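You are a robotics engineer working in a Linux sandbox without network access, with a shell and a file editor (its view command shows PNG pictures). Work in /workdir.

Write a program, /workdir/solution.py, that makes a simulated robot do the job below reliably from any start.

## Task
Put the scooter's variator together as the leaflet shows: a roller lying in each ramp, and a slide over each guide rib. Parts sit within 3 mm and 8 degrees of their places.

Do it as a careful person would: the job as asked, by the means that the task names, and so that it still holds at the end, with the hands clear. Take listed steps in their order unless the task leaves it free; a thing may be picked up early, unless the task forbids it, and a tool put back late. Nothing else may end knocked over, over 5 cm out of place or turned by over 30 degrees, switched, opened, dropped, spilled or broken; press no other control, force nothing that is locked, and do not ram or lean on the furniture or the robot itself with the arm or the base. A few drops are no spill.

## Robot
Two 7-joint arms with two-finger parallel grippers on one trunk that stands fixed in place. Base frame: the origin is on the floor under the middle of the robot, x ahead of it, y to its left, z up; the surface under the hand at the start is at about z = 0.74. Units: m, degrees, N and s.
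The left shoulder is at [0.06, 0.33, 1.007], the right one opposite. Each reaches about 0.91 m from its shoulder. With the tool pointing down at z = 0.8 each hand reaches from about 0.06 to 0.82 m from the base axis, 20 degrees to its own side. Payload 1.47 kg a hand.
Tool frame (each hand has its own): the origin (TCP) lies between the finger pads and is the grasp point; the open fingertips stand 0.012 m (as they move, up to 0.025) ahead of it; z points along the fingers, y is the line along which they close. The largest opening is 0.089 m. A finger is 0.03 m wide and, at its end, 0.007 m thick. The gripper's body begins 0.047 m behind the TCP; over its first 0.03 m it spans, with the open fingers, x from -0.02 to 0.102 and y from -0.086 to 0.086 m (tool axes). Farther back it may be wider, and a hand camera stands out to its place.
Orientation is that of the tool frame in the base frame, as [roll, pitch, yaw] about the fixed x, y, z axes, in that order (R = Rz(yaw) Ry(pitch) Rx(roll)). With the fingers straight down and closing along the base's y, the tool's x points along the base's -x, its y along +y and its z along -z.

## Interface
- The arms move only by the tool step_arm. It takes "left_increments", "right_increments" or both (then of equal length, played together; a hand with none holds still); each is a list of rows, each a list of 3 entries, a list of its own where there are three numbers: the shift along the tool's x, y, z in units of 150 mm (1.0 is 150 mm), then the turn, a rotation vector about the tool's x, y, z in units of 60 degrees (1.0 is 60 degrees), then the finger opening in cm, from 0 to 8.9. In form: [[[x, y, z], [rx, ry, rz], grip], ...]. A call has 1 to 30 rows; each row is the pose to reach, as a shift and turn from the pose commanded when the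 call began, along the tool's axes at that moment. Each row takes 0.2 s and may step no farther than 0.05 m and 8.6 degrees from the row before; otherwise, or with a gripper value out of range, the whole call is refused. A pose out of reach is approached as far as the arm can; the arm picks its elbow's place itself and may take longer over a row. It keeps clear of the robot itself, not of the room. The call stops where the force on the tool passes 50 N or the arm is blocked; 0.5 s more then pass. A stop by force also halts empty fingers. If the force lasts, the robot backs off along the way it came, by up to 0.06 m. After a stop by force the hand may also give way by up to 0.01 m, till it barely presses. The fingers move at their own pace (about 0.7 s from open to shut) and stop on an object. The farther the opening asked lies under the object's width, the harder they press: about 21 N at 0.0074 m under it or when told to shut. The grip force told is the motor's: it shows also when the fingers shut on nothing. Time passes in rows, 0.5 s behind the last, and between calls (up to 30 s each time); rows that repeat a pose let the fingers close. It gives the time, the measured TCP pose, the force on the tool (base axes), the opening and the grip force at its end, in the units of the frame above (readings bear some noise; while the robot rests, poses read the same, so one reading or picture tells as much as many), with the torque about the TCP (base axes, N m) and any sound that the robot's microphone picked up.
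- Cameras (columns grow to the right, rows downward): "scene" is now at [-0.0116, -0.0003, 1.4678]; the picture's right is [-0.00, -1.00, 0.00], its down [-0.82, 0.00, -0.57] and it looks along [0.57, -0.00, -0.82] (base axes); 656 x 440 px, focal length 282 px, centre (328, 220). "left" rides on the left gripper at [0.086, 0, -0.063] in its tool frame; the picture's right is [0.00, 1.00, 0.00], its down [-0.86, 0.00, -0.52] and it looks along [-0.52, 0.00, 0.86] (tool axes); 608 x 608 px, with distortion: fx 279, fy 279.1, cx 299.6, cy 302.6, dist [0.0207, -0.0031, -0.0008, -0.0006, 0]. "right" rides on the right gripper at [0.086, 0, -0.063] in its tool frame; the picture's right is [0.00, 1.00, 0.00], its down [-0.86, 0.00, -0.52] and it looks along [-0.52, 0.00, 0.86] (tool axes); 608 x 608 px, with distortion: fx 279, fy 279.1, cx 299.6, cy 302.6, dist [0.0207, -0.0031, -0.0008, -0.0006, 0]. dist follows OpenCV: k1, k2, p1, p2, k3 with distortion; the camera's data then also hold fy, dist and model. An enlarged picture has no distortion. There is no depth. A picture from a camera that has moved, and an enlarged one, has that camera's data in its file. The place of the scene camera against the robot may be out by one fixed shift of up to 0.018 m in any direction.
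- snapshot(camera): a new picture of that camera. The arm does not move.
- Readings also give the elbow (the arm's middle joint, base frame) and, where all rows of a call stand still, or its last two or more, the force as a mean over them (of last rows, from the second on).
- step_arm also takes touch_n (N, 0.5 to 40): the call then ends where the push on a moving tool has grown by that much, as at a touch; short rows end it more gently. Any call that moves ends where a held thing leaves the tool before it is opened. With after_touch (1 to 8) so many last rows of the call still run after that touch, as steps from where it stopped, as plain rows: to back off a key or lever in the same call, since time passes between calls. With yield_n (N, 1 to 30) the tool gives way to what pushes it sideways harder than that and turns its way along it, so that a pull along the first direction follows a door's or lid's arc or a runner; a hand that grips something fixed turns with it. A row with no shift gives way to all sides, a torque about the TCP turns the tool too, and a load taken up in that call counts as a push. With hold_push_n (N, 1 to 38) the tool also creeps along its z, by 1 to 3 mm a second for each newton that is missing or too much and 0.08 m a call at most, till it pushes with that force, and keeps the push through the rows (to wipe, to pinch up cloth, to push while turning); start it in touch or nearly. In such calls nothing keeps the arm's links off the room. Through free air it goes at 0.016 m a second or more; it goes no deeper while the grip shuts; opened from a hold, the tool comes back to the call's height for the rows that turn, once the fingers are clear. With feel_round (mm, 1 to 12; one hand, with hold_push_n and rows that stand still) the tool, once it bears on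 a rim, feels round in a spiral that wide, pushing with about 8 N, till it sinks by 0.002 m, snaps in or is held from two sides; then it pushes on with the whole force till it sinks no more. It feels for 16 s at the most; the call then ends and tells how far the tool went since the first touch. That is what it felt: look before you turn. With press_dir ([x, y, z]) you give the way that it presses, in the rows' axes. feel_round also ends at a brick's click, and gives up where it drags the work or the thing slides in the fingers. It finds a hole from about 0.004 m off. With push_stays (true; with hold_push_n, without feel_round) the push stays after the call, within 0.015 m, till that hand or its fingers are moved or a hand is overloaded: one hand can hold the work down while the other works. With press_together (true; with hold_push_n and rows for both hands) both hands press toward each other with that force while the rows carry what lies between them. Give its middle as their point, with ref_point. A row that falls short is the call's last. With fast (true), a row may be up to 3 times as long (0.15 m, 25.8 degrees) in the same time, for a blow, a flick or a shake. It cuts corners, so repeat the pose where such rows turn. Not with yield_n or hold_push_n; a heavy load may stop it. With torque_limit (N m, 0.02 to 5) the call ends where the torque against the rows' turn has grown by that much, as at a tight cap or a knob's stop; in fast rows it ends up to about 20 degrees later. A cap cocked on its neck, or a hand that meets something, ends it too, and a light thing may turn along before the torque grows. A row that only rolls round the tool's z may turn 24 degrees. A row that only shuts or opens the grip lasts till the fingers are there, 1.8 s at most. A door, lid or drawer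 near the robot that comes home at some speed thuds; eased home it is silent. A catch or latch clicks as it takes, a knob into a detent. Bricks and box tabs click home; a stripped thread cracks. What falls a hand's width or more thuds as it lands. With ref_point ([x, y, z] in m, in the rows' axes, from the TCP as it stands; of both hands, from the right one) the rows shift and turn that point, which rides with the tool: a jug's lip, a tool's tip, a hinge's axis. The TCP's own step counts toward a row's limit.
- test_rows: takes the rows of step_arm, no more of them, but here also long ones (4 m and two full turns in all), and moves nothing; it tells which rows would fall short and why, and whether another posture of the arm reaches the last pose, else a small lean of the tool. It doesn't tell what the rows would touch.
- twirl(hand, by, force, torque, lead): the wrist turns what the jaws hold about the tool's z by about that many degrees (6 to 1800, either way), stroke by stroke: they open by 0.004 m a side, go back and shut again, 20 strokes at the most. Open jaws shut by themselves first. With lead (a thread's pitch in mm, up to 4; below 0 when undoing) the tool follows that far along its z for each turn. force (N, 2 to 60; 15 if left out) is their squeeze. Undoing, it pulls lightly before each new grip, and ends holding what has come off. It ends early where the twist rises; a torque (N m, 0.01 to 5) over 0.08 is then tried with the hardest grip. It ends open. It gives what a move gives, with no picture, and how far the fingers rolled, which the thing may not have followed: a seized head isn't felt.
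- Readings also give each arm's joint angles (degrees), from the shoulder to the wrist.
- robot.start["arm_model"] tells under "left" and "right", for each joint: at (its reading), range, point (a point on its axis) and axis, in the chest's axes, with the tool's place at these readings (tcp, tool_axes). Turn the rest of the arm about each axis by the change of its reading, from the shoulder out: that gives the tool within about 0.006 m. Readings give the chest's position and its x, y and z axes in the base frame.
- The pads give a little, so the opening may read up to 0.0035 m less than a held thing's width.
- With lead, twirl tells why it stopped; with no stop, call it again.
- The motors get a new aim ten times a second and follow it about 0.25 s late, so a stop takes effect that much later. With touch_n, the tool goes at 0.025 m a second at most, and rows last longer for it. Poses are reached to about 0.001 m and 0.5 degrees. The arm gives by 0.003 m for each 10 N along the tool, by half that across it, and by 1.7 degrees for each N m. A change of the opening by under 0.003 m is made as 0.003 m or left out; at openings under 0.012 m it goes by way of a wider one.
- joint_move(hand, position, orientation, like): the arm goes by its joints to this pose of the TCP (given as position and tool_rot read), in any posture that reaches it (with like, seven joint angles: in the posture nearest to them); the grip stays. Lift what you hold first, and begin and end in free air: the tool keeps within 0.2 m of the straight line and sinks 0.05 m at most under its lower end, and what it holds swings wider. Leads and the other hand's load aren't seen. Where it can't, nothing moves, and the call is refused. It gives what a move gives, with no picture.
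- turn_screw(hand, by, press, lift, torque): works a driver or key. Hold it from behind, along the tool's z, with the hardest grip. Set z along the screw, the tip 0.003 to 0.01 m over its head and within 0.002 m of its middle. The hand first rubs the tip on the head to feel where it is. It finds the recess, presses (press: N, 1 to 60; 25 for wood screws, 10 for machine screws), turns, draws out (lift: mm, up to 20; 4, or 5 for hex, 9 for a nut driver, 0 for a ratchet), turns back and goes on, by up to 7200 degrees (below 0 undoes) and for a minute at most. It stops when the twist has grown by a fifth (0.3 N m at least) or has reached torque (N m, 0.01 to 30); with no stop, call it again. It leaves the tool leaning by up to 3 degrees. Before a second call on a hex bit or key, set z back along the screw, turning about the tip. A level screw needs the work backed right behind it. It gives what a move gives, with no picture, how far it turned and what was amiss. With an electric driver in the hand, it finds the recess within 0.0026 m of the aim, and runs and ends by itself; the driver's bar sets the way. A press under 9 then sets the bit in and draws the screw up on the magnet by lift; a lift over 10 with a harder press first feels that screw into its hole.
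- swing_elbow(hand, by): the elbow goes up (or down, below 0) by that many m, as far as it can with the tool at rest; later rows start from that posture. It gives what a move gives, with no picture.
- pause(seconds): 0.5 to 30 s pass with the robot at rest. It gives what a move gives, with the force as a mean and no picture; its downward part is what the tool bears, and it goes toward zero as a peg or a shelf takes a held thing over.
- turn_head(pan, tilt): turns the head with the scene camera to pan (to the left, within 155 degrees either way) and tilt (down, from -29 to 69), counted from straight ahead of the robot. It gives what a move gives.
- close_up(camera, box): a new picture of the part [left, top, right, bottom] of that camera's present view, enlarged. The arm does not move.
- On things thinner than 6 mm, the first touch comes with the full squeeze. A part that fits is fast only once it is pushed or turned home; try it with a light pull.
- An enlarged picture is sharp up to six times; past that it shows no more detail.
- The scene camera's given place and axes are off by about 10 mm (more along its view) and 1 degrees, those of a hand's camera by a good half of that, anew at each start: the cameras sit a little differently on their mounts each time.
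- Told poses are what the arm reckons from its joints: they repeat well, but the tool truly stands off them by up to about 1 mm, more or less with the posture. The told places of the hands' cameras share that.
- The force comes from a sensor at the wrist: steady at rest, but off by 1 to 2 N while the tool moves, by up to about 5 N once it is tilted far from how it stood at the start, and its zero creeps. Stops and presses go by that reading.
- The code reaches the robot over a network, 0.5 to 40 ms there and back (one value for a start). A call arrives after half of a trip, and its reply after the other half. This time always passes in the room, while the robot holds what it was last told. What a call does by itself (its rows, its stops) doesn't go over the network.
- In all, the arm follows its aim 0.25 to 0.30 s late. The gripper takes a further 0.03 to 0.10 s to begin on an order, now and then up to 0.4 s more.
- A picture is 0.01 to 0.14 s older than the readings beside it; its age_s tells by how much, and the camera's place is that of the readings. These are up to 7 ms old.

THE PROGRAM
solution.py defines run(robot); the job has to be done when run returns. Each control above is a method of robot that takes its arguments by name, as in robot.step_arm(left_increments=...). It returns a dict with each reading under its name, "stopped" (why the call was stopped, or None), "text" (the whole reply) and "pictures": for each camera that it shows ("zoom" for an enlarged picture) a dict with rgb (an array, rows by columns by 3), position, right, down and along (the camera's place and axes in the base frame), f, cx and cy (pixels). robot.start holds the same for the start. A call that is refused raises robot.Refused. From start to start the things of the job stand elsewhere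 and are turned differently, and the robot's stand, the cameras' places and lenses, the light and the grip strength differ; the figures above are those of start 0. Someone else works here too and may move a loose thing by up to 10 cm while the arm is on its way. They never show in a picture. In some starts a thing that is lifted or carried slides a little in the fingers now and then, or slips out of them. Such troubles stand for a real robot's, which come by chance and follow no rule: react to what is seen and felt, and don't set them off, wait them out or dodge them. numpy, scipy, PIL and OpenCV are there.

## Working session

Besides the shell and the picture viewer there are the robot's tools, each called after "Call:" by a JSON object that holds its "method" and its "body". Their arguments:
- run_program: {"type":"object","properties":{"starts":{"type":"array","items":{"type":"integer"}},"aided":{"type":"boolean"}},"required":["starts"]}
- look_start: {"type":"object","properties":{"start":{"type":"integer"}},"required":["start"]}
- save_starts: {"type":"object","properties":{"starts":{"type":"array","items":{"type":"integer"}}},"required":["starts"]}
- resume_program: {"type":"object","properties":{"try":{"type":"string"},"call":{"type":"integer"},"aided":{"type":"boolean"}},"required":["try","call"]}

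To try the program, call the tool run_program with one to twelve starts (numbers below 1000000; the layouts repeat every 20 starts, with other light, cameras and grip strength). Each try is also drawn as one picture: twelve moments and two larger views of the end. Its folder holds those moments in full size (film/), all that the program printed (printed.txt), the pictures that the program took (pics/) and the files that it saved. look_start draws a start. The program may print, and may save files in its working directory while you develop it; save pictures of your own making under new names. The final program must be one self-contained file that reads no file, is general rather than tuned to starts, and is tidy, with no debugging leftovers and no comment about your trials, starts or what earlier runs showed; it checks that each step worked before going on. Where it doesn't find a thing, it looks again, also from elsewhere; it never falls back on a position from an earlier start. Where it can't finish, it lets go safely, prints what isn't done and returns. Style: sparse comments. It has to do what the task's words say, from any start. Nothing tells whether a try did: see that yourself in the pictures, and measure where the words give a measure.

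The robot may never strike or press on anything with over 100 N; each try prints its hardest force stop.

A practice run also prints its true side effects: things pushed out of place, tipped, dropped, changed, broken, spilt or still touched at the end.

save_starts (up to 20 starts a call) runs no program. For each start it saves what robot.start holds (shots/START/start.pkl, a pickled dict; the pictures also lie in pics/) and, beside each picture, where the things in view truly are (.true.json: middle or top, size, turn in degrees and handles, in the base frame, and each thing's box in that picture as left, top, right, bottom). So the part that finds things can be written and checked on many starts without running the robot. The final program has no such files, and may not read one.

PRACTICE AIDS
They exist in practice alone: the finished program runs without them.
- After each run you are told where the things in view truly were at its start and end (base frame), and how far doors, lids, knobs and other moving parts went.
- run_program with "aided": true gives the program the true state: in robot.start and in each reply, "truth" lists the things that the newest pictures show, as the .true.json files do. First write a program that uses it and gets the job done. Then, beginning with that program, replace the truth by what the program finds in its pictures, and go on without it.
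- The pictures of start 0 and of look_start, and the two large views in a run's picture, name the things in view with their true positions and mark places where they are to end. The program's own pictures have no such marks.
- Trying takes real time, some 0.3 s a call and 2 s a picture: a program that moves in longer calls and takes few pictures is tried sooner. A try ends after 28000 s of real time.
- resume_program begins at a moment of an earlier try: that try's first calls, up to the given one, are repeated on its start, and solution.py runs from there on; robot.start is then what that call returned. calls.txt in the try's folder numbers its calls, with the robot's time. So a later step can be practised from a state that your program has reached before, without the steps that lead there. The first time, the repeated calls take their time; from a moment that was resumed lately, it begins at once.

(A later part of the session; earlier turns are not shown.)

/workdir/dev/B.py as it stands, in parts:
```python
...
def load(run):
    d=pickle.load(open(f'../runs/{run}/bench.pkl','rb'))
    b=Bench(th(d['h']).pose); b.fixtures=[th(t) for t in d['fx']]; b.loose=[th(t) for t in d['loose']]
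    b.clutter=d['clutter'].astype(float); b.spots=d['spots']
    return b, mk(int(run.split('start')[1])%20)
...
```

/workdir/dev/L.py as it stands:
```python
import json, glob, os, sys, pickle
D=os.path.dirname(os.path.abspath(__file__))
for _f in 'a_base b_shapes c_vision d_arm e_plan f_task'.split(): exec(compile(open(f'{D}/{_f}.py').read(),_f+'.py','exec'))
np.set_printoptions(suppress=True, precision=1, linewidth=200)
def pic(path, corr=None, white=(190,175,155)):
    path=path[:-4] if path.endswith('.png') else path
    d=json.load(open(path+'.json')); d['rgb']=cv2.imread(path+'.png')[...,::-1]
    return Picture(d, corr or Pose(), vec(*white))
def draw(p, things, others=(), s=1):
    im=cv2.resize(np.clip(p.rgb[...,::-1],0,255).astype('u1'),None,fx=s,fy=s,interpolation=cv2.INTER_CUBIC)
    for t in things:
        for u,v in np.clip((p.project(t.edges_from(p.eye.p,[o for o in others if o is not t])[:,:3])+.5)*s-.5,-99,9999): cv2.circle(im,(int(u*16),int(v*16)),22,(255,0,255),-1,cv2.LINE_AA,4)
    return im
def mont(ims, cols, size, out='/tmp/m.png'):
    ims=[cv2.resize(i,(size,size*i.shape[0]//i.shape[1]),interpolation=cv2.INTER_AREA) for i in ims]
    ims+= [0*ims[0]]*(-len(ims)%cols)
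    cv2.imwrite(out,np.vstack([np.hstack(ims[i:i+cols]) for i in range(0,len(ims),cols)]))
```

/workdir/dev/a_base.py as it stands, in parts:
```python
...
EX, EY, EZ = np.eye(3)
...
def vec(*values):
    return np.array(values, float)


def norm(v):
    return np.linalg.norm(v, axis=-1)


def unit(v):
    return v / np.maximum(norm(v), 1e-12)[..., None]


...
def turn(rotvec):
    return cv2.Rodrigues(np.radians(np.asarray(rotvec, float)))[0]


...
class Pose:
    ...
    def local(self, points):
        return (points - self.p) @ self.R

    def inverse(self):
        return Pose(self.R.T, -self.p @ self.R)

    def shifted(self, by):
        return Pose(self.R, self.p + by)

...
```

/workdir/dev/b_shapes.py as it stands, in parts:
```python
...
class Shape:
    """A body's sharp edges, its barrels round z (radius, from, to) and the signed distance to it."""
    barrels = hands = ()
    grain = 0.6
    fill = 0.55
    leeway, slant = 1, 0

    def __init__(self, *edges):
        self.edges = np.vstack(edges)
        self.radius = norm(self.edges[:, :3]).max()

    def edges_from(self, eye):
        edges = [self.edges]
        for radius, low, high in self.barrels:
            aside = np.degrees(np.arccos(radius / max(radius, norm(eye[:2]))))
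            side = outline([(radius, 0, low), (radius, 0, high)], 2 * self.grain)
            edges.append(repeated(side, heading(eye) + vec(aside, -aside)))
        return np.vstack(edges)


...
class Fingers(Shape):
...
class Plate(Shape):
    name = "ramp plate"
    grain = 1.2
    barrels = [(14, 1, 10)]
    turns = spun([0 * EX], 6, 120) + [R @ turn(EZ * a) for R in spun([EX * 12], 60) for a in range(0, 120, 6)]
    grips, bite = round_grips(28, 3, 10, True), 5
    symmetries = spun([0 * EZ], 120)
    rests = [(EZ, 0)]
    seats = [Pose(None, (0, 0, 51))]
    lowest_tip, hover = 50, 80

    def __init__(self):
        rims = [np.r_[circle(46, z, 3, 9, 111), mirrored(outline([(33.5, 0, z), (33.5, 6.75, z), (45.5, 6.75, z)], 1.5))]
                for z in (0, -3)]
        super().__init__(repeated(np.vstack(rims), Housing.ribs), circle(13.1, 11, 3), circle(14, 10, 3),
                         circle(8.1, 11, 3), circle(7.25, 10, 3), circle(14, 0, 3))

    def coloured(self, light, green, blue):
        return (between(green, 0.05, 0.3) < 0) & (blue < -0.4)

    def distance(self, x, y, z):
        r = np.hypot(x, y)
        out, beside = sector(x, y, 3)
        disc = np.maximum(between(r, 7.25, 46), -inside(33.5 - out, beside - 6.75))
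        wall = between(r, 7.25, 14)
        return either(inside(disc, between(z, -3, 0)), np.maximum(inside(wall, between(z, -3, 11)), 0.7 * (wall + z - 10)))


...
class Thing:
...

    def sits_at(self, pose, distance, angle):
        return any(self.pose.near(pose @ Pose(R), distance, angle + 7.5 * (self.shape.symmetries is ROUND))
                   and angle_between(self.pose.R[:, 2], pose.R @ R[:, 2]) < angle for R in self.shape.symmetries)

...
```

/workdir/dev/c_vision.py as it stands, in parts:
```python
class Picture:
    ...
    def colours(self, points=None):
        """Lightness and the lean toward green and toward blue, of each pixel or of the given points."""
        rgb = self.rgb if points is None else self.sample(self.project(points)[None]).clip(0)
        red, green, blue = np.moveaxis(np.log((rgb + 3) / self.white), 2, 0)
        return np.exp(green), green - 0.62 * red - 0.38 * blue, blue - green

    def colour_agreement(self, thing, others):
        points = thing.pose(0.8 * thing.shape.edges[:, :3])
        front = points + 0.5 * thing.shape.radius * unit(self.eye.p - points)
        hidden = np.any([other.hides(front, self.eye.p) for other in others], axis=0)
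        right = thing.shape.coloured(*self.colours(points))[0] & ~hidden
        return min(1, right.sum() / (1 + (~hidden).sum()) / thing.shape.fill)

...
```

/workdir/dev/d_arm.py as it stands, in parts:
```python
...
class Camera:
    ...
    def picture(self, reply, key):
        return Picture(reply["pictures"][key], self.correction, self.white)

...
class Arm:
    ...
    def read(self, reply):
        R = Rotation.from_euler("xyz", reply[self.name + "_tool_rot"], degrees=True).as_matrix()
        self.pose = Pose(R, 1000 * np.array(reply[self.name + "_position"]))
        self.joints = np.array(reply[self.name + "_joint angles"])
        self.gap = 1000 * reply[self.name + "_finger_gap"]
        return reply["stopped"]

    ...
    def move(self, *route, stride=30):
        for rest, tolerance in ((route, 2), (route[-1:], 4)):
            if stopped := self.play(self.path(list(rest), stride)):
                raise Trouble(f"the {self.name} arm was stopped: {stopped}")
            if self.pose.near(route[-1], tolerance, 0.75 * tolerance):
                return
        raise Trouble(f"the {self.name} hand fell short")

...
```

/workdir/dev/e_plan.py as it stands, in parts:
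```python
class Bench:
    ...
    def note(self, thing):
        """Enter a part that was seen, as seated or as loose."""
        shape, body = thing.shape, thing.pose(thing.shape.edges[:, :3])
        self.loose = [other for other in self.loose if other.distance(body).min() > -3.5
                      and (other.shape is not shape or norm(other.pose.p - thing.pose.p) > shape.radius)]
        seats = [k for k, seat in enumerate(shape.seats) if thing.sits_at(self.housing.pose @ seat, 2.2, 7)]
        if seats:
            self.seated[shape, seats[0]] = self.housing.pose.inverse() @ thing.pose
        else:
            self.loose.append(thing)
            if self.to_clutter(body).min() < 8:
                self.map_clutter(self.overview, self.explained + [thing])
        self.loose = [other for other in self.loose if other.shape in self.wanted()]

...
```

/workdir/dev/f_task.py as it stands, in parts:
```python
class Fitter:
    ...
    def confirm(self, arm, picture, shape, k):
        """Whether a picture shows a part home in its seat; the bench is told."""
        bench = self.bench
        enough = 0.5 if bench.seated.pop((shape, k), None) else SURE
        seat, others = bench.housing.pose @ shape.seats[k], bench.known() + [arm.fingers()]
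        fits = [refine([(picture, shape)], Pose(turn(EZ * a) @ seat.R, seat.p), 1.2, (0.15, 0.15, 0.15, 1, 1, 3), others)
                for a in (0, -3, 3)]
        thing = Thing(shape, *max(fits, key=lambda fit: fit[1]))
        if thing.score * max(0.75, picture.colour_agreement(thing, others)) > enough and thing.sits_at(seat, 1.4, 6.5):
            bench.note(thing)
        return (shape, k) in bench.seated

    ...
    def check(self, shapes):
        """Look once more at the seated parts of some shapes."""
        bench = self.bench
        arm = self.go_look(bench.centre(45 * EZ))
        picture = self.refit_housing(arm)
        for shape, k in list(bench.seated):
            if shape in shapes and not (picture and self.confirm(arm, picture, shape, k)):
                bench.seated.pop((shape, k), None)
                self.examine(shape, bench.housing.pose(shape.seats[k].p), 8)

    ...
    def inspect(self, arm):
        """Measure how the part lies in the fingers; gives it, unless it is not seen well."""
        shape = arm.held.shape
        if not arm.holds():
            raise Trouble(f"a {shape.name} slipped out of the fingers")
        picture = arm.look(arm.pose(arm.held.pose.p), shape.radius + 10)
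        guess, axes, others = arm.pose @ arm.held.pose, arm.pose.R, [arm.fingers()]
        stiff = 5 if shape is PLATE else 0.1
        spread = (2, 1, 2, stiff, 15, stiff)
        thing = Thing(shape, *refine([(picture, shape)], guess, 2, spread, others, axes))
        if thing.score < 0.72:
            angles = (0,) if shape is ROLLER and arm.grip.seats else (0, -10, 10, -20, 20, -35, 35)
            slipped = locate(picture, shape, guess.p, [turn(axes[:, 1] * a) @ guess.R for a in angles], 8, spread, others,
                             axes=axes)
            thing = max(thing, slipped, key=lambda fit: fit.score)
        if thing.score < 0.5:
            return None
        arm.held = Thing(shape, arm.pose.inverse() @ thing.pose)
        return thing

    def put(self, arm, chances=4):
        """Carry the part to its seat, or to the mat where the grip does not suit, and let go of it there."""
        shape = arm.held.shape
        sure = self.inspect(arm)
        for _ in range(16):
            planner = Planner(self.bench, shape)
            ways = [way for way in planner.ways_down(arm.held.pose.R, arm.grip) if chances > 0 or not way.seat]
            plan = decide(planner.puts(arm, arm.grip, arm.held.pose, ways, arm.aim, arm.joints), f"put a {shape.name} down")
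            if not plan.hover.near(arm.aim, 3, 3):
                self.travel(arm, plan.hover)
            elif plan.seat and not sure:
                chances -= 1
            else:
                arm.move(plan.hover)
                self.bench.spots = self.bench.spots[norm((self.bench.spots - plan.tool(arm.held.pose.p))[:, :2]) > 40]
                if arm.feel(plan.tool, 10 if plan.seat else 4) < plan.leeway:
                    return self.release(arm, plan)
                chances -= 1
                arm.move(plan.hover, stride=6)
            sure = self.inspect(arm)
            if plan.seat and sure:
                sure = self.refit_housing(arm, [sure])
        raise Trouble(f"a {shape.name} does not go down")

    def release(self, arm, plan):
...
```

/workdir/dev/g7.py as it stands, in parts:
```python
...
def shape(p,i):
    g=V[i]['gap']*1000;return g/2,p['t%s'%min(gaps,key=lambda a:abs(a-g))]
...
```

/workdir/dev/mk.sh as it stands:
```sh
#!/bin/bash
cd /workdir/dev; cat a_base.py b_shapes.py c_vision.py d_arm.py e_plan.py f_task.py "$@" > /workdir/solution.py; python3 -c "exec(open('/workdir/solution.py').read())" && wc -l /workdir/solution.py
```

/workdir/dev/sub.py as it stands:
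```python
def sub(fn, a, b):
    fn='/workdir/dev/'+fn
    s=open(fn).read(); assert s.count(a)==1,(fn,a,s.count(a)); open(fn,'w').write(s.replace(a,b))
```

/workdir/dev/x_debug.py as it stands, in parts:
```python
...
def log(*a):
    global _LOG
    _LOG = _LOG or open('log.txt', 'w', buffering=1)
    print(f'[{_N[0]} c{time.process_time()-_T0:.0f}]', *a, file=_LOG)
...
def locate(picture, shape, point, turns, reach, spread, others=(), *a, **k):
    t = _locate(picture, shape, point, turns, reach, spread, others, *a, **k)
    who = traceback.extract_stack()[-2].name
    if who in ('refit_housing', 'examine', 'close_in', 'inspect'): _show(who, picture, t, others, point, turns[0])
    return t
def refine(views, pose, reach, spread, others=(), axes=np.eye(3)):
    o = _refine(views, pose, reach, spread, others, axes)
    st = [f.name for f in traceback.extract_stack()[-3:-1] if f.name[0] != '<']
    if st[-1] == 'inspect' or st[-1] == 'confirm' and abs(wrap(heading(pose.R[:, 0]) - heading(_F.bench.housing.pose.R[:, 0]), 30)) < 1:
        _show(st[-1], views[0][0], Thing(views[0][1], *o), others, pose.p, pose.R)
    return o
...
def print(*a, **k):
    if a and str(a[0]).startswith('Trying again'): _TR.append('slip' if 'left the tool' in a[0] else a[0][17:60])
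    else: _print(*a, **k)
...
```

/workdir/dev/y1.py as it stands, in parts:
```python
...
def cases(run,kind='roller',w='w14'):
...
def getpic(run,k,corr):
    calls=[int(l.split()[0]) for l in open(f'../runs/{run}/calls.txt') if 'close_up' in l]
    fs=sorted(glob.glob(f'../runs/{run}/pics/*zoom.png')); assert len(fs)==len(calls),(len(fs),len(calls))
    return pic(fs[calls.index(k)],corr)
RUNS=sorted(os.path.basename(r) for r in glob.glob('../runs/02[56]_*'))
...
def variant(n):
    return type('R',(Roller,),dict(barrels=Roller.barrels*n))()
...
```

```bash
cd /workdir/dev; cat > y3.py <<'E'
from y1 import *
ref={(r[0],r[1]):max(r[4][5],key=lambda x:x[1])[0] for i in (0,1) for r in pickle.load(open(f'/tmp/y1_{i}.pkl','rb'))}
u=vec(.7,0,.7); models={n:variant(n) for n in (1,3,5)}; bad={n:np.zeros(3,int) for n in models}; ims=[]; S={n:[] for n in models}
for run in RUNS:
    for c in cases(run):
        _,k,arm,told,corr,before,after=c; p=getpic(run,k,corr); tool=p.told@told.inverse(); others=[Thing(Fingers(14),tool)]
        for n,m in models.items():
            ts=[]
            for d in (0,-4,4):
                g=tool@Pose(turn(EX*90),ref[run,k]+d*u)
                ts.append(locate(p,m,g.p,[g.R],8,(2,1,2,.1,15,.1),others,axes=tool.R))
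            e=np.array([abs((tool.local(t.pose.p)-ref[run,k])@u) for t in ts]); bad[n]+=e>1.2; S[n].append((ts[0].score,norm(tool.local(ts[0].pose.p)-ref[run,k]),norm(tool.local(ts[1].pose.p)-ref[run,k])))
            if n==5 and e.max()>1.2: ims.append(draw(p,[ts[e.argmax()]],others)); print(run,k,e.round(1),[round(t.score,2) for t in ts])
print(bad); print({n:np.percentile(v,[1,5,50,90],axis=0).round(2).T.tolist() for n,v in S.items()}); mont(ims[:20],5,270)
E
time python3 y3.py
```

```text
025_start23 178 [2.3 2.  2.5] [np.float64(0.62), np.float64(0.6), np.float64(0.66)]
025_start23 197 [2.1 2.  2.2] [np.float64(0.65), np.float64(0.65), np.float64(0.58)]
025_start24 142 [4.4 0.  0. ] [np.float64(0.86), np.float64(0.88), np.float64(0.96)]
025_start24 160 [3.4 6.4 3.4] [np.float64(0.53), np.float64(0.55), np.float64(0.55)]
025_start24 181 [3.3 8.  0.3] [np.float64(0.54), np.float64(0.45), np.float64(0.85)]
025_start26 144 [6.2 6.  4.3] [np.float64(0.6), np.float64(0.55), np.float64(0.34)]
025_start26 221 [2.9 2.8 3. ] [np.float64(0.67), np.float64(0.64), np.float64(0.63)]
025_start32 192 [2.1 2.1 1.9] [np.float64(0.65), np.float64(0.62), np.float64(0.64)]
025_start35 86 [2.  1.9 2.6] [np.float64(0.77), np.float64(0.68), np.float64(0.72)]
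025_start35 185 [2.5 2.1 2.5] [np.float64(0.67), np.float64(0.67), np.float64(0.65)]
025_start38 86 [0.  0.  5.5] [np.float64(0.93), np.float64(0.93), np.float64(0.91)]
025_start38 217 [0.  6.8 0. ] [np.float64(0.92), np.float64(0.32), np.float64(0.93)]
025_start39 107 [0.  0.  4.5] [np.float64(0.89), np.float64(0.89), np.float64(0.8)]
025_start39 143 [2.5 2.1 2.5] [np.float64(0.67), np.float64(0.6), np.float64(0.67)]
025_start39 161 [2.7 2.7 2.8] [np.float64(0.64), np.float64(0.61), np.float64(0.62)]
026_start20 139 [2.3 2.2 2.3] [np.float64(0.65), np.float64(0.71), np.float64(0.56)]
026_start20 170 [2.4 0.2 2.5] [np.float64(0.68), np.float64(0.64), np.float64(0.67)]
026_start25 139 [2.3 1.9 2.4] [np.float64(0.66), np.float64(0.69), np.float64(0.61)]
026_start27 134 [2.4 2.  2.3] [np.float64(0.66), np.float64(0.64), np.float64(0.61)]
026_start30 171 [2.6 2.5 2. ] [np.float64(0.68), np.float64(0.68), np.float64(0.76)]
026_start30 189 [2.2 3.  2.2] [np.float64(0.76), np.float64(0.66), np.float64(0.71)]
026_start31 160 [2.7 2.3 1.8] [np.float64(0.72), np.float64(0.78), np.float64(0.75)]
026_start31 178 [2.9 2.4 1.8] [np.float64(0.74), np.float64(0.73), np.float64(0.73)]
026_start33 159 [0.  0.2 1.9] [np.float64(0.91), np.float64(0.64), np.float64(0.69)]
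026_start34 111 [4.5 4.5 0.1] [np.float64(0.85), np.float64(0.85), np.float64(0.84)]
026_start34 147 [2.1 1.8 2. ] [np.float64(0.63), np.float64(0.61), np.float64(0.64)]
026_start36 145 [2.4 1.9 2.1] [np.float64(0.59), np.float64(0.71), np.float64(0.77)]
026_start37 96 [0.  4.1 0. ] [np.float64(0.93), np.float64(0.85), np.float64(0.85)]
026_start37 132 [2.3 2.2 2. ] [np.float64(0.66), np.float64(0.67), np.float64(0.66)]
026_start42 67 [ 0.1 12.7  0.1] [np.float64(0.79), np.float64(0.74), np.float64(0.81)]
026_start42 101 [0.3 0.1 1.2] [np.float64(0.84), np.float64(0.85), np.float64(0.83)]
026_start49 83 [ 0.  11.5  0. ] [np.float64(0.96), np.float64(0.64), np.float64(0.96)]
026_start49 119 [2.2 2.8 2.5] [np.float64(0.78), np.float64(0.68), np.float64(0.78)]
026_start49 171 [3.3 2.7 2.3] [np.float64(0.58), np.float64(0.66), np.float64(0.67)]
{1: array([23, 48, 26]), 3: array([25, 32, 27]), 5: array([26, 28, 27])}
{1: [[0.55, 0.59, 0.82, 0.91], [0.01, 0.04, 0.29, 2.41], [0.04, 0.12, 0.63, 9.6]], 3: [[0.54, 0.63, 0.87, 0.94], [0.0, 0.01, 0.08, 2.99], [0.02, 0.03, 0.18, 7.77]], 5: [[0.57, 0.66, 0.9, 0.95], [0.0, 0.01, 0.07, 3.83], [0.0, 0.01, 0.11, 8.1]]}
real	2m14.397s
user	2m14.293s
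sys	0m0.215s
```

View /tmp/m.png

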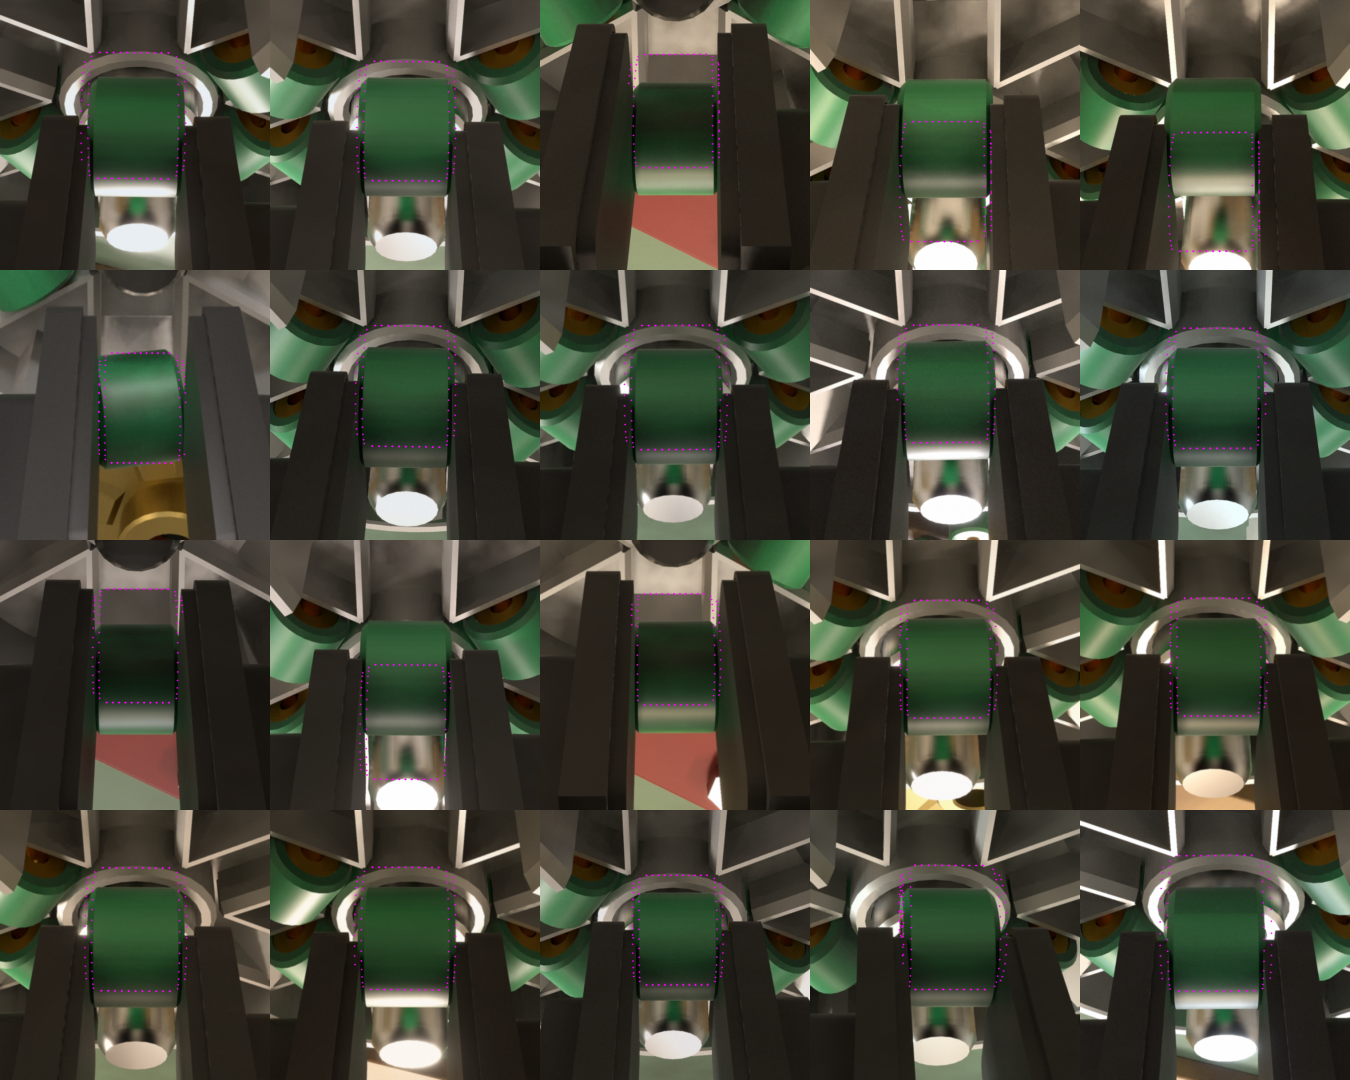

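```bash
cd /workdir/dev; cat > y4.py <<'E'
from y1 import *
ref={(r[0],r[1]):max(r[4][5],key=lambda x:x[1])[0] for i in (0,1) for r in pickle.load(open(f'/tmp/y1_{i}.pkl','rb'))}
u=vec(.7,0,.7); m=variant(5); res=[]
for run in RUNS[int(sys.argv[1])::2]:
    W=[vec(*x.split()) for x in re.findall(r'white\[(.*?)\]',open(f'../runs/{run}/log.txt').read())]
    for c in cases(run):
        _,k,arm,told,corr,before,after=c; p=getpic(run,k,corr); p.white=W[arm=='right']; tool=p.told@told.inverse(); others=[Thing(Fingers(14),tool)]
        r=[]
        for d in np.arange(-12,12.1,1.5)+np.random.uniform(-.7,.7):
            t=Thing(m,*refine([(p,m)],tool@Pose(turn(EX*90),ref[run,k]+d*u),2,(2,1,2,.1,15,.1),others,tool.R))
            r.append((d,tool.local(t.pose.p),t.score,p.colour_agreement(t,others)))
        line=tool(ref[run,k]+np.arange(-25,25,.1)[:,None]*u)
        res.append((c[:3],ref[run,k],r,np.array(p.colours(line))[:,0]))
pickle.dump(res,open(f'/tmp/y4_{sys.argv[1]}.pkl','wb'))
E
time (python3 y4.py 0 & python3 y4.py 1; wait); cat > y5.py <<'E'
from y1 import *
res=sum((pickle.load(open(f'/tmp/y4_{i}.pkl','rb')) for i in (0,1)),[]); u=vec(.7,0,.7); M=[]; cap=[]
for c,ref,r,line in res:
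    e=np.array([(x[1]-ref)@u for x in r]); s=np.array([x[2]*x[3] for x in r]); ok=abs(e)<1.0
    cap.append(ok.sum()); M.append((s[ok].max(initial=0)-s[~ok].max(),s[ok].max(initial=0),e[~ok][s[~ok].argmax()],c))
print(np.bincount(cap))
for m in sorted(M)[:22]: print(np.round(m[:3],2).tolist(),m[3])
print(np.percentile([m[0] for m in M],[10,25,50]).round(2).tolist())
G=np.array([r[3] for r in res]); im=np.hstack([np.clip(G[:,1]*300,0,255),np.clip(G[:,0]*200,0,255)]).astype('u1'); cv2.imwrite('/tmp/m.png',im.repeat(2,0))
E
python3 y5.py
```

```text
[  0   3  37 109  70  28   8   5   2]
[-0.22, 0.42, -7.39] ('025_start26', 144, 'right')
[-0.16, 0.21, 3.88] ('026_start25', 121, 'left')
[-0.11, 0.71, 1.38] ('026_start27', 218, 'left')
[-0.11, 0.62, 4.0] ('025_start23', 84, 'left')
[-0.09, 0.54, 3.84] ('025_start32', 85, 'right')
[-0.09, 0.48, 4.14] ('026_start31', 83, 'right')
[-0.07, 0.68, 3.7] ('025_start35', 68, 'right')
[-0.05, 0.79, 1.03] ('026_start42', 101, 'left')
[-0.05, 0.79, 4.5] ('025_start24', 142, 'left')
[-0.03, 0.62, -4.8] ('025_start39', 102, 'left')
[-0.02, 0.82, 4.41] ('026_start37', 96, 'left')
[-0.01, 0.86, 3.81] ('026_start42', 161, 'left')
[-0.01, 0.75, 1.02] ('026_start21', 160, 'left')
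[-0.01, 0.7, 4.4] ('026_start25', 67, 'left')
[0.0, 0.8, 4.89] ('025_start38', 104, 'left')
[0.0, 0.85, 4.15] ('025_start28', 87, 'left')
[0.0, 0.63, 4.23] ('025_start32', 67, 'right')
[0.02, 0.52, 3.82] ('026_start34', 166, 'left')
[0.02, 0.9, -4.69] ('026_start20', 103, 'left')
[0.03, 0.58, 4.61] ('025_start23', 158, 'right')
[0.03, 0.93, 1.64] ('025_start24', 179, 'left')
[0.04, 0.61, 3.61] ('026_start21', 87, 'right')
[0.07, 0.18, 0.33]
real	2m53.024s
user	5m13.623s
sys	0m0.389s
```

View /tmp/m.png

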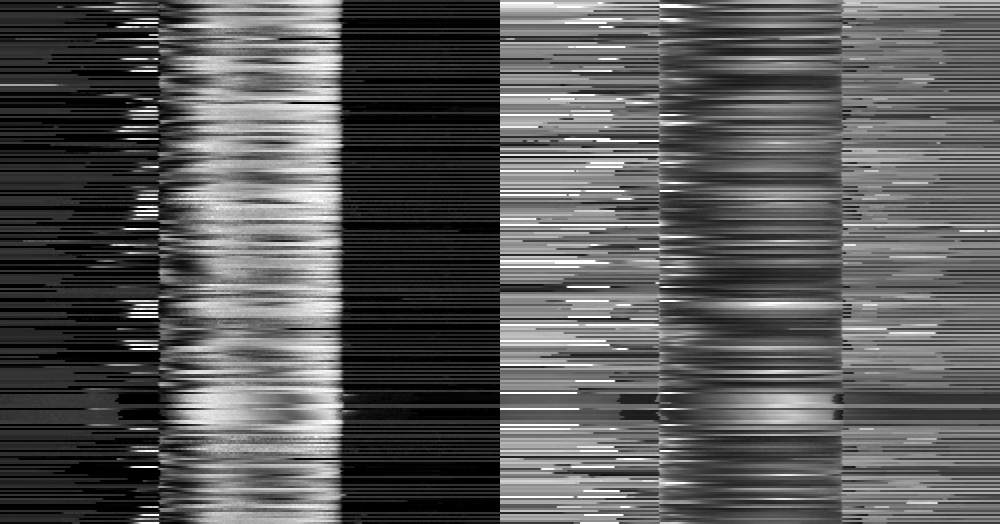

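```bash
cd /workdir/dev; cat >> c_vision.py <<'E'


def along_fingers(picture, roller, closing):
    """A held roller's pose, shifted along the fingers to where its green ends; glare may hide its other side."""
    ahead, steps = unit(np.cross(closing, roller.p - picture.eye.p)), np.arange(-8, 23, 0.1)
    green = picture.colours(roller.p + steps[:, None] * ahead)[1][0]
    drops = np.correlate(green, np.r_[np.ones(60), np.full(20, -3)])
    return roller.shifted((steps[60 + drops.argmax()] - 9) * ahead)
E
cat > y6.py <<'E'
from y1 import *
ref={(r[0],r[1]):max(r[4][5],key=lambda x:x[1])[0] for i in (0,1) for r in pickle.load(open(f'/tmp/y1_{i}.pkl','rb'))}
u=vec(.7,0,.7); v=vec(-.7,0,.7); models={n:variant(n) for n in (1,4)}; R={}; G=[]; ims=[]
for run in RUNS:
    W=[vec(*x.split()) for x in re.findall(r'white\[(.*?)\]',open(f'../runs/{run}/log.txt').read())]
    for c in cases(run):
        _,k,arm,told,corr,before,after=c; p=getpic(run,k,corr); p.white=W[arm=='right']; tool=p.told@told.inverse(); others=[Thing(Fingers(14),tool)]
        for di,d in enumerate((before-ref[run,k],vec(0,0,-5),vec(5,0,0))):
            g=along_fingers(p,tool@Pose(turn(EX*90),ref[run,k]+d),tool.R[:,1]); G.append((tool.local(g.p)-ref[run,k])@u)
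            for n,m in models.items():
              for reach in (1.2,2):
                t=Thing(m,*refine([(p,m)],g,reach,(2,1,2,.1,15,.1),others,tool.R)); e=tool.local(t.pose.p)-ref[run,k]
                R.setdefault((n,reach,di),[]).append((abs(e@u),abs(e@v),t.score))
                if (n,reach,di)==(4,1.2,0) and (abs(e@u)>.6 or abs(e@v)>2.5 or t.score<.6): ims.append(draw(p,[t],others)); print(run,k,e,round(t.score,2))
print(np.percentile(G,[0,1,50,99,100]))
for k,r in sorted(R.items()):
    r=np.array(r); print(k,(r[:,0]>1).sum(),np.percentile(r[:,1],[50,90,97]),np.percentile(r[:,2],[0,1,5,50]).round(2).tolist())
mont(ims[:15],5,280)
E
time python3 y6.py
```

```text
025_start26 142 [-0.1 -0.   0.1] 0.6
025_start26 144 [-5.3  0.  -3.5] 0.59
025_start38 102 [ 2.8 -0.   1.2] 0.46
025_start39 102 [-7.8  0.5  1. ] 0.77
026_start20 67 [ 1.9 -0.2 -2.4] 0.93
026_start20 103 [-11.3  -0.1   4.6] 0.85
026_start27 187 [-1.6 -0.3  2.3] 0.77
026_start27 195 [-4.3 -0.   7.7] 0.58
026_start27 221 [-6.5 -0.   9.5] 0.55
026_start27 244 [-6. -0. 10.] 0.57
026_start27 270 [-5.3 -0.   7.6] 0.6
026_start30 171 [-4.8  0.3  4.3] 0.96
026_start34 111 [-5.8 -0.1 -0.7] 0.83
026_start37 94 [ 7.1 -0.3 -7.6] 0.94
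026_start37 150 [ 2.6  0.  -2. ] 0.88
026_start42 101 [ 4.3  0.1 -6.2] 0.92
026_start42 141 [-1.8 -0.   1.9] 0.81
[-6.1 -4.8 -0.1  1.   2.4]
(1, 1.2, 0) 8 [0.3 2.4 3.6] [0.5, 0.58, 0.64, 0.83]
(1, 1.2, 1) 7 [0.4 1.4 3.3] [0.48, 0.54, 0.63, 0.82]
(1, 1.2, 2) 6 [0.4 1.4 3.2] [0.48, 0.54, 0.62, 0.82]
(1, 2, 0) 5 [0.3 2.2 3.4] [0.49, 0.57, 0.64, 0.83]
(1, 2, 1) 6 [0.4 1.5 4.5] [0.49, 0.54, 0.62, 0.82]
(1, 2, 2) 6 [0.4 1.5 4. ] [0.48, 0.54, 0.63, 0.82]
(4, 1.2, 0) 10 [0.  0.9 6.2] [0.46, 0.58, 0.73, 0.89]
(4, 1.2, 1) 6 [0.1 0.5 2.7] [0.44, 0.54, 0.73, 0.89]
(4, 1.2, 2) 6 [0.1 0.5 2.3] [0.44, 0.54, 0.73, 0.89]
(4, 2, 0) 5 [0.  0.5 2.6] [0.5, 0.61, 0.73, 0.89]
(4, 2, 1) 6 [0.1 0.5 3.2] [0.5, 0.58, 0.73, 0.89]
(4, 2, 2) 6 [0.1 0.5 3.2] [0.49, 0.59, 0.72, 0.89]
real	2m4.753s
user	2m4.787s
sys	0m0.140s
```

View /tmp/m.png

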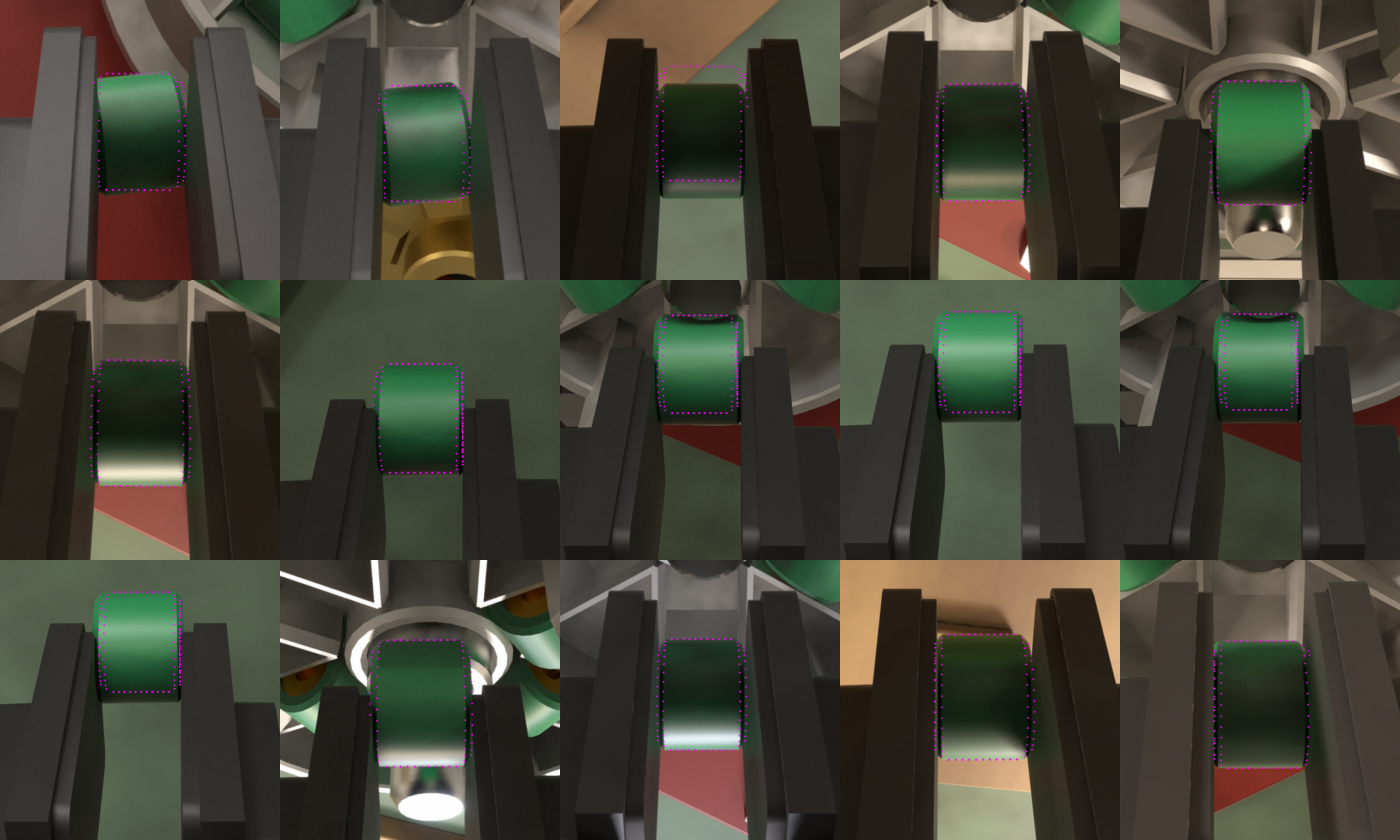

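```bash
cd /workdir/dev; python3 - <<'E'
from sub import sub
sub('c_vision.py','ahead)[1][0]\n','ahead)[1][0].clip(0.2, 0.5)\n')
E
cat > y7.py <<'E'
from y1 import *
u=vec(.7,0,.7); v=vec(-.7,0,.7); models={n:variant(n) for n in (1,2,4)}; R={}
for run in RUNS:
    txt=open(f'../runs/{run}/log.txt').read(); W=[vec(*x.split()) for x in re.findall(r'white\[(.*?)\]',txt)]
    for c in cases(run):
        _,k,arm,told,corr,before,after=c
        if before is not after: continue
        p=getpic(run,k,corr); p.white=W[arm=='right']; tool=p.told@told.inverse(); others=[Thing(Fingers(14),tool)]
        s,d=max(re.findall(rf'\[{k} c\d+\] +inspect s([\d.]+) c... d \[(.*?)\]',txt)); plan=after-vec(*d.split())@tool.R
        g=along_fingers(p,tool@Pose(turn(EX*90),plan),tool.R[:,1])
        for n,m in models.items():
            t=Thing(m,*refine([(p,m)],g,2,(2,1,2,.1,15,.1),others,tool.R)); e=tool.local(t.pose.p)-plan
            R.setdefault(n,[]).append((e@u,e@v,t.score,(tool.local(g.p)-tool.local(t.pose.p))@u))
for n,r in R.items(): print(n,len(r),np.percentile(r,[0,5,25,50,75,95,100],axis=0).T.round(2).tolist())
E
python3 y7.py
```

```text
1 125 [[-1.41, -0.65, -0.18, 0.13, 0.41, 0.94, 1.83], [-1.95, -0.91, -0.17, 0.22, 0.89, 2.82, 3.75], [0.48, 0.67, 0.78, 0.85, 0.9, 0.93, 0.96], [-1.1, -0.42, -0.07, 0.04, 0.09, 0.18, 0.33]]
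2 125 [[-1.41, -0.59, -0.17, 0.14, 0.4, 0.89, 1.86], [-1.87, -0.8, -0.16, 0.33, 0.93, 1.92, 6.76], [0.5, 0.71, 0.81, 0.88, 0.92, 0.95, 0.96], [-1.41, -0.26, -0.07, 0.03, 0.08, 0.17, 0.31]]
4 125 [[-1.41, -0.56, -0.14, 0.16, 0.41, 0.9, 1.83], [-1.83, -0.71, -0.08, 0.45, 1.03, 2.77, 11.81], [0.47, 0.78, 0.87, 0.91, 0.94, 0.96, 0.97], [-2.3, -0.36, -0.07, 0.03, 0.08, 0.17, 0.29]]
```

```bash
cd /workdir/dev; python3 - <<'E'
from sub import sub
sub('f_task.py','''        thing = Thing(shape, *refine([(picture, shape)], guess, 2, spread, others, axes))
        if thing.score < 0.72:
            angles = (0,) if shape is ROLLER and arm.grip.seats else (0, -10, 10, -20, 20, -35, 35)
            slipped = locate(picture, shape, guess.p, [turn(axes[:, 1] * a) @ guess.R for a in angles], 8, spread, others,
                             axes=axes)
''','''        roller_by_ends = shape is ROLLER and arm.grip.seats
        if roller_by_ends:
            guess = along_fingers(picture, guess, axes[:, 1])
        thing = Thing(shape, *refine([(picture, shape)], guess, 2, spread, others, axes))
        if thing.score < 0.72 and not roller_by_ends:
            turns = [turn(axes[:, 1] * a) @ guess.R for a in (0, -10, 10, -20, 20, -35, 35)]
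            turns += [guess.R @ turn(EZ * a) for a in (-5, 5, -10, 10) if shape is PLATE]
            slipped = locate(picture, shape, guess.p, turns, 8, spread, others, axes=axes)
''')
sub('f_task.py','''                for a in (0, -3, 3)]''','''                for a in (0, -2.5, 2.5, -5, 5)]''')
sub('f_task.py','thing.sits_at(seat, 1.4, 6.5)','thing.sits_at(seat, 1.4)')
sub('e_plan.py','self.housing.pose @ seat, 2.2, 7)','self.housing.pose @ seat, 2.2)')
sub('b_shapes.py','''    def sits_at(self, pose, distance, angle):
''','''    def sits_at(self, pose, distance):
        angle = self.shape.skew
''')
sub('b_shapes.py','leeway, slant = 1, 0','leeway, slant, skew = 1, 0, 7')
sub('b_shapes.py','''    lowest_tip, hover = 50, 80
''','''    # A slide's taper can turn the plate only by a little.
    lowest_tip, hover, skew = 50, 80, 2.3
''')
sub('f_task.py','''                    return self.release(arm, plan)
                chances -= 1
''','''                    self.release(arm, plan)
                    if shape is SLIDE and chances <= 0:
                        self.check([PLATE])
                    return
                chances -= 1
                self.bench.failed += [plan.hover] * (chances < 3)
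''')
E
./mk.sh x_debug.py; grep -n "note Plate" -B4 ../runs/02[56]*/log.txt ../runs/016*/log.txt | grep -E "note Plate.*yaw-?[12]" | sed 's/  */ /g'; grep -h "note Plate" ../runs/02[56]*/log.txt ../runs/016*/log.txt | sed 's/.*\///; s/ .*//' | sort -n | tail -4
```

```text
1866 /workdir/solution.py
../runs/025_start23/log.txt:271:[280 c101] note Plate r0.07 a-39.2 z51.20 zaxis7.9/0.3 yaw2.4 SEATED
../runs/025_start24/log.txt:202:[209 c79] note Plate r0.34 a-85.0 z51.58 zaxis64.2/0.1 yaw-1.2 SEATED
../runs/025_start35/log.txt:288:[314 c100] note Plate r0.22 a-168.3 z51.30 zaxis55.5/0.1 yaw1.2 SEATED
../runs/026_start37/log.txt:254:[260 c95] note Plate r0.13 a-171.1 z51.25 zaxis-42.8/0.2 yaw-2.5 SEATED
../runs/026_start49/log.txt:595:[626 c138] note Plate r0.25 a-172.8 z51.33 zaxis-11.6/0.3 yaw2.3 SEATED
0.5
0.6
0.7
0.8
```

```bash
cd /workdir/dev; python3 - <<'E'
from sub import sub
sub('f_task.py','''        """Look once more at the seated parts of some shapes."""
        bench = self.bench
''','''        """Look once more at the seated parts of some shapes. A seated slide vouches for the plate, whose notch it fills."""
        bench = self.bench
        if any(shape is SLIDE for shape, _ in bench.seated):
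            shapes = [SLIDE]
''')
E
cat > x_twist.py <<'E'

# ---- development only: lay the plate down twisted the first time ----
_release = Fitter.release; _tw = []
def _release2(s, arm, plan):
    if arm.held.shape is PLATE and plan.seat and not _tw:
        a = np.random.default_rng(_N[0]).choice([-5, -3.2, -2.2, 2.2, 3.2, 5]); _tw.append(a); log('FAULT twist', a)
        arm.move(Pose(turn(EZ * a), plan.seat.p) @ Pose(None, -plan.seat.p) @ arm.aim)
    _release(s, arm, plan)
Fitter.release = _release2
E
./mk.sh x_debug.py x_twist.py
```

```text
1877 /workdir/solution.py
```

Call:
{"method": "run_program", "body": {"starts": [49,27,39,24]}}

```text
start 49: the program ran to its end; ended at 506 s after 282 calls; force stops 0; side effects: none; picture: runs/029_start49/film.png
truly, at the start (base frame, m): green roller middle [0.496, 0.272, 0.758], turned 61.0 degrees; green roller middle [0.656, 0.316, 0.749], turned -113.0 degrees; green roller middle [0.438, 0.407, 0.758], turned 142.0 degrees; green roller middle [0.722, 0.424, 0.749], turned -164.0 degrees; green roller middle [0.484, 0.309, 0.758], turned -132.0 degrees; green roller middle [0.532, 0.231, 0.749], turned 152.0 degrees; steel sleeve middle [0.347, 0.108, 0.759], turned 144.0 degrees; ramp plate middle [0.59, -0.049, 0.76], turned 170.0 degrees; white slide middle [0.317, 0.159, 0.748], turned -158.0 degrees; white slide middle [0.435, 0.178, 0.748], turned 22.0 degrees; white slide middle [0.633, 0.151, 0.746], turned 0.0 degrees; roller board middle [0.465, 0.339, 0.746], turned -87.0 degrees; perished brown damper middle [0.417, 0.655, 0.753], turned -20.0 degrees; yellow scrap tray middle [0.577, 0.605, 0.757], turned -90.0 degrees; slide board middle [0.529, -0.127, 0.748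], turned -71.0 degrees
truly, at the end (base frame, m): green roller middle [0.55, 0.137, 0.779], turned 58.0 degrees; green roller middle [0.524, 0.093, 0.779], turned -119.0 degrees; green roller middle [0.524, 0.137, 0.779], turned 120.0 degrees; green roller middle [0.55, 0.093, 0.779], turned 121.0 degrees; green roller middle [0.512, 0.115, 0.779], turned -180.0 degrees; green roller middle [0.562, 0.115, 0.779], turned 178.0 degrees; steel sleeve middle [0.537, 0.115, 0.769], turned 147.0 degrees; ramp plate middle [0.537, 0.115, 0.795], turned 150.0 degrees; white slide middle [0.502, 0.135, 0.794], turned 150.0 degrees; white slide middle [0.571, 0.135, 0.794], turned 30.0 degrees; white slide middle [0.537, 0.076, 0.794], turned -90.0 degrees; perished brown damper middle [0.417, 0.655, 0.753], turned -20.0 degrees; yellow lead middle [0.419, -0.408, 0.742]; white plug middle [0.529, -0.5, 0.746], turned -90.0 degrees; yellow plug middle [0.529, -0.432, 0.746], turned -90.0 degrees; roller board middle [0.465, 0.339, 0.746], turned -87.0 degrees
calls 282 cpu 68 seated 11 {}

start 27: the program ran to its end; ended at 638 s after 348 calls; force stops 0; side effects: none; picture: runs/029_start27/film.png
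truly, at the start (base frame, m): green roller middle [0.388, 0.028, 0.749], turned 114.0 degrees; green roller middle [0.426, 0.086, 0.749], turned -8.0 degrees; green roller middle [0.626, 0.219, 0.749], turned -55.0 degrees; green roller middle [0.459, 0.229, 0.758], turned 16.0 degrees; green roller middle [0.622, -0.001, 0.749], turned -89.0 degrees; green roller middle [0.513, 0.089, 0.757], turned -93.0 degrees; steel sleeve middle [0.33, -0.013, 0.759], turned -176.0 degrees; ramp plate middle [0.548, -0.165, 0.761], turned -120.0 degrees; white slide middle [0.429, -0.042, 0.748], turned 37.0 degrees; white slide middle [0.462, -0.137, 0.757], turned 1.0 degrees; white slide middle [0.346, 0.044, 0.748], turned 67.0 degrees; slide board middle [0.503, -0.212, 0.748], turned -91.0 degrees; orange plug middle [0.529, -0.368, 0.746], turned -90.0 degrees; orange lead middle [0.419, -0.392, 0.742]; roller board middle [0.498, 0.235, 0.746], turned -90.0 degrees; orange plug middle [0.529, -0.416, 0.746], turned -90.0 degrees
truly, at the end (base frame, m): green roller middle [0.524, 0.037, 0.779], turned 122.0 degrees; green roller middle [0.55, -0.007, 0.779], turned -59.0 degrees; green roller middle [0.55, 0.038, 0.779], turned -121.0 degrees; green roller middle [0.511, 0.015, 0.779], turned 3.0 degrees; green roller middle [0.562, 0.015, 0.779], turned -180.0 degrees; green roller middle [0.524, -0.007, 0.779], turned -120.0 degrees; steel sleeve middle [0.537, 0.015, 0.769], turned 173.0 degrees; ramp plate middle [0.537, 0.015, 0.795], turned -90.0 degrees; white slide middle [0.502, 0.035, 0.794], turned 150.0 degrees; white slide middle [0.537, -0.025, 0.794], turned -90.0 degrees; white slide middle [0.572, 0.035, 0.794], turned 30.0 degrees; perished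 brown damper middle [0.417, 0.555, 0.753], turned -20.0 degrees; yellow lead middle [0.419, -0.508, 0.742]; dust cover middle [0.537, 0.755, 0.867], turned -90.0 degrees; orange lead middle [0.419, -0.392, 0.742]; sprocket carrier middle [0.537, 0.755, 0.836], turned -90.0 degrees
calls 348 cpu 133 seated 11 {}

start 39: the program ran to its end; ended at 1821 s after 1130 calls; force stops 0; side effects: none; picture: runs/029_start39/film.png
truly, at the start (base frame, m): green roller middle [0.49, 0.257, 0.749], turned -180.0 degrees; green roller middle [0.484, 0.173, 0.758], turned -26.0 degrees; green roller middle [0.447, 0.315, 0.749], turned -52.0 degrees; green roller middle [0.312, 0.039, 0.749], turned -121.0 degrees; green roller middle [0.379, 0.272, 0.749], turned -43.0 degrees; green roller middle [0.28, -0.116, 0.749], turned -112.0 degrees; steel sleeve middle [0.399, -0.354, 0.759], turned -66.0 degrees; ramp plate middle [0.366, -0.05, 0.747], turned 67.0 degrees; white slide middle [0.394, -0.126, 0.746], turned -176.0 degrees; white slide middle [0.572, -0.016, 0.748], turned -140.0 degrees; white slide middle [0.396, -0.247, 0.757], turned 171.0 degrees; slide board middle [0.454, -0.227, 0.748], turned -86.0 degrees; roller board middle [0.447, 0.148, 0.746], turned -91.0 degrees; orange plug middle [0.479, -0.418, 0.746], turned -90.0 degrees; leaflet middle [0.712, -0.021, 0.873], turned -89.0 degrees; orange lead middle [0.369, -0.442, 0.742]
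truly, at the end (base frame, m): green roller middle [0.5, -0.012, 0.779], turned 60.0 degrees; green roller middle [0.513, -0.034, 0.779], turned 180.0 degrees; green roller middle [0.5, -0.057, 0.779], turned 121.0 degrees; green roller middle [0.462, -0.035, 0.779], turned 179.0 degrees; green roller middle [0.474, -0.012, 0.779], turned -60.0 degrees; green roller middle [0.474, -0.057, 0.779], turned -120.0 degrees; ramp plate middle [0.487, -0.035, 0.795], turned 30.0 degrees; white slide middle [0.453, -0.015, 0.794], turned 150.0 degrees; white slide middle [0.522, -0.014, 0.794], turned 30.0 degrees; white slide middle [0.487, -0.075, 0.794], turned -90.0 degrees; dust cover middle [0.487, 0.705, 0.867], turned -90.0 degrees; perished brown damper middle [0.367, 0.505, 0.753], turned -20.0 degrees; yellow lead middle [0.369, -0.558, 0.742]; sprocket carrier middle [0.487, 0.705, 0.836], turned -90.0 degrees; orange lead middle [0.369, -0.442, 0.742]; yellow plug middle [0.479, -0.582, 0.746], turned -90.0 degrees
calls 1130 cpu 225 seated 11 {}

start 24: the program ran to its end; ended at 577 s after 302 calls; force stops 0; side effects: none; picture: runs/029_start24/film.png
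truly, at the start (base frame, m): green roller middle [0.73, 0.162, 0.749], turned -38.0 degrees; green roller middle [0.512, -0.008, 0.749], turned -177.0 degrees; green roller middle [0.75, 0.272, 0.749], turned 45.0 degrees; green roller middle [0.524, 0.108, 0.749], turned -119.0 degrees; green roller middle [0.756, 0.345, 0.749], turned 7.0 degrees; steel sleeve middle [0.545, -0.272, 0.759], turned 83.0 degrees; ramp plate middle [0.724, -0.153, 0.756], turned -179.0 degrees; white slide middle [0.672, 0.119, 0.756], turned 40.0 degrees; white slide middle [0.42, -0.164, 0.748], turned -108.0 degrees; white slide middle [0.617, -0.248, 0.748], turned 141.0 degrees; orange lead middle [0.519, -0.342, 0.742]; slide board middle [0.587, -0.135, 0.748], turned -90.0 degrees; orange plug middle [0.629, -0.318, 0.746], turned -90.0 degrees; orange plug middle [0.629, -0.366, 0.746], turned -90.0 degrees; yellow lead middle [0.519, -0.458, 0.742]; perished brown damper middle [0.517, 0.605, 0.753], turned -20.0 degrees
truly, at the end (base frame, m): green roller middle [0.624, 0.087, 0.779], turned -60.0 degrees; green roller middle [0.65, 0.087, 0.779], turned -119.0 degrees; green roller middle [0.65, 0.043, 0.779], turned -58.0 degrees; ramp plate middle [0.637, 0.066, 0.795], turned 150.0 degrees; white slide middle [0.671, 0.085, 0.794], turned 30.0 degrees; white slide middle [0.637, 0.026, 0.794], turned -90.0 degrees; white slide middle [0.602, 0.086, 0.794], turned 151.0 degrees; perished brown damper middle [0.517, 0.605, 0.753], turned -20.0 degrees; yellow lead middle [0.519, -0.458, 0.742]; orange lead middle [0.519, -0.342, 0.742]
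calls 302 cpu 119 seated 11 {}
```

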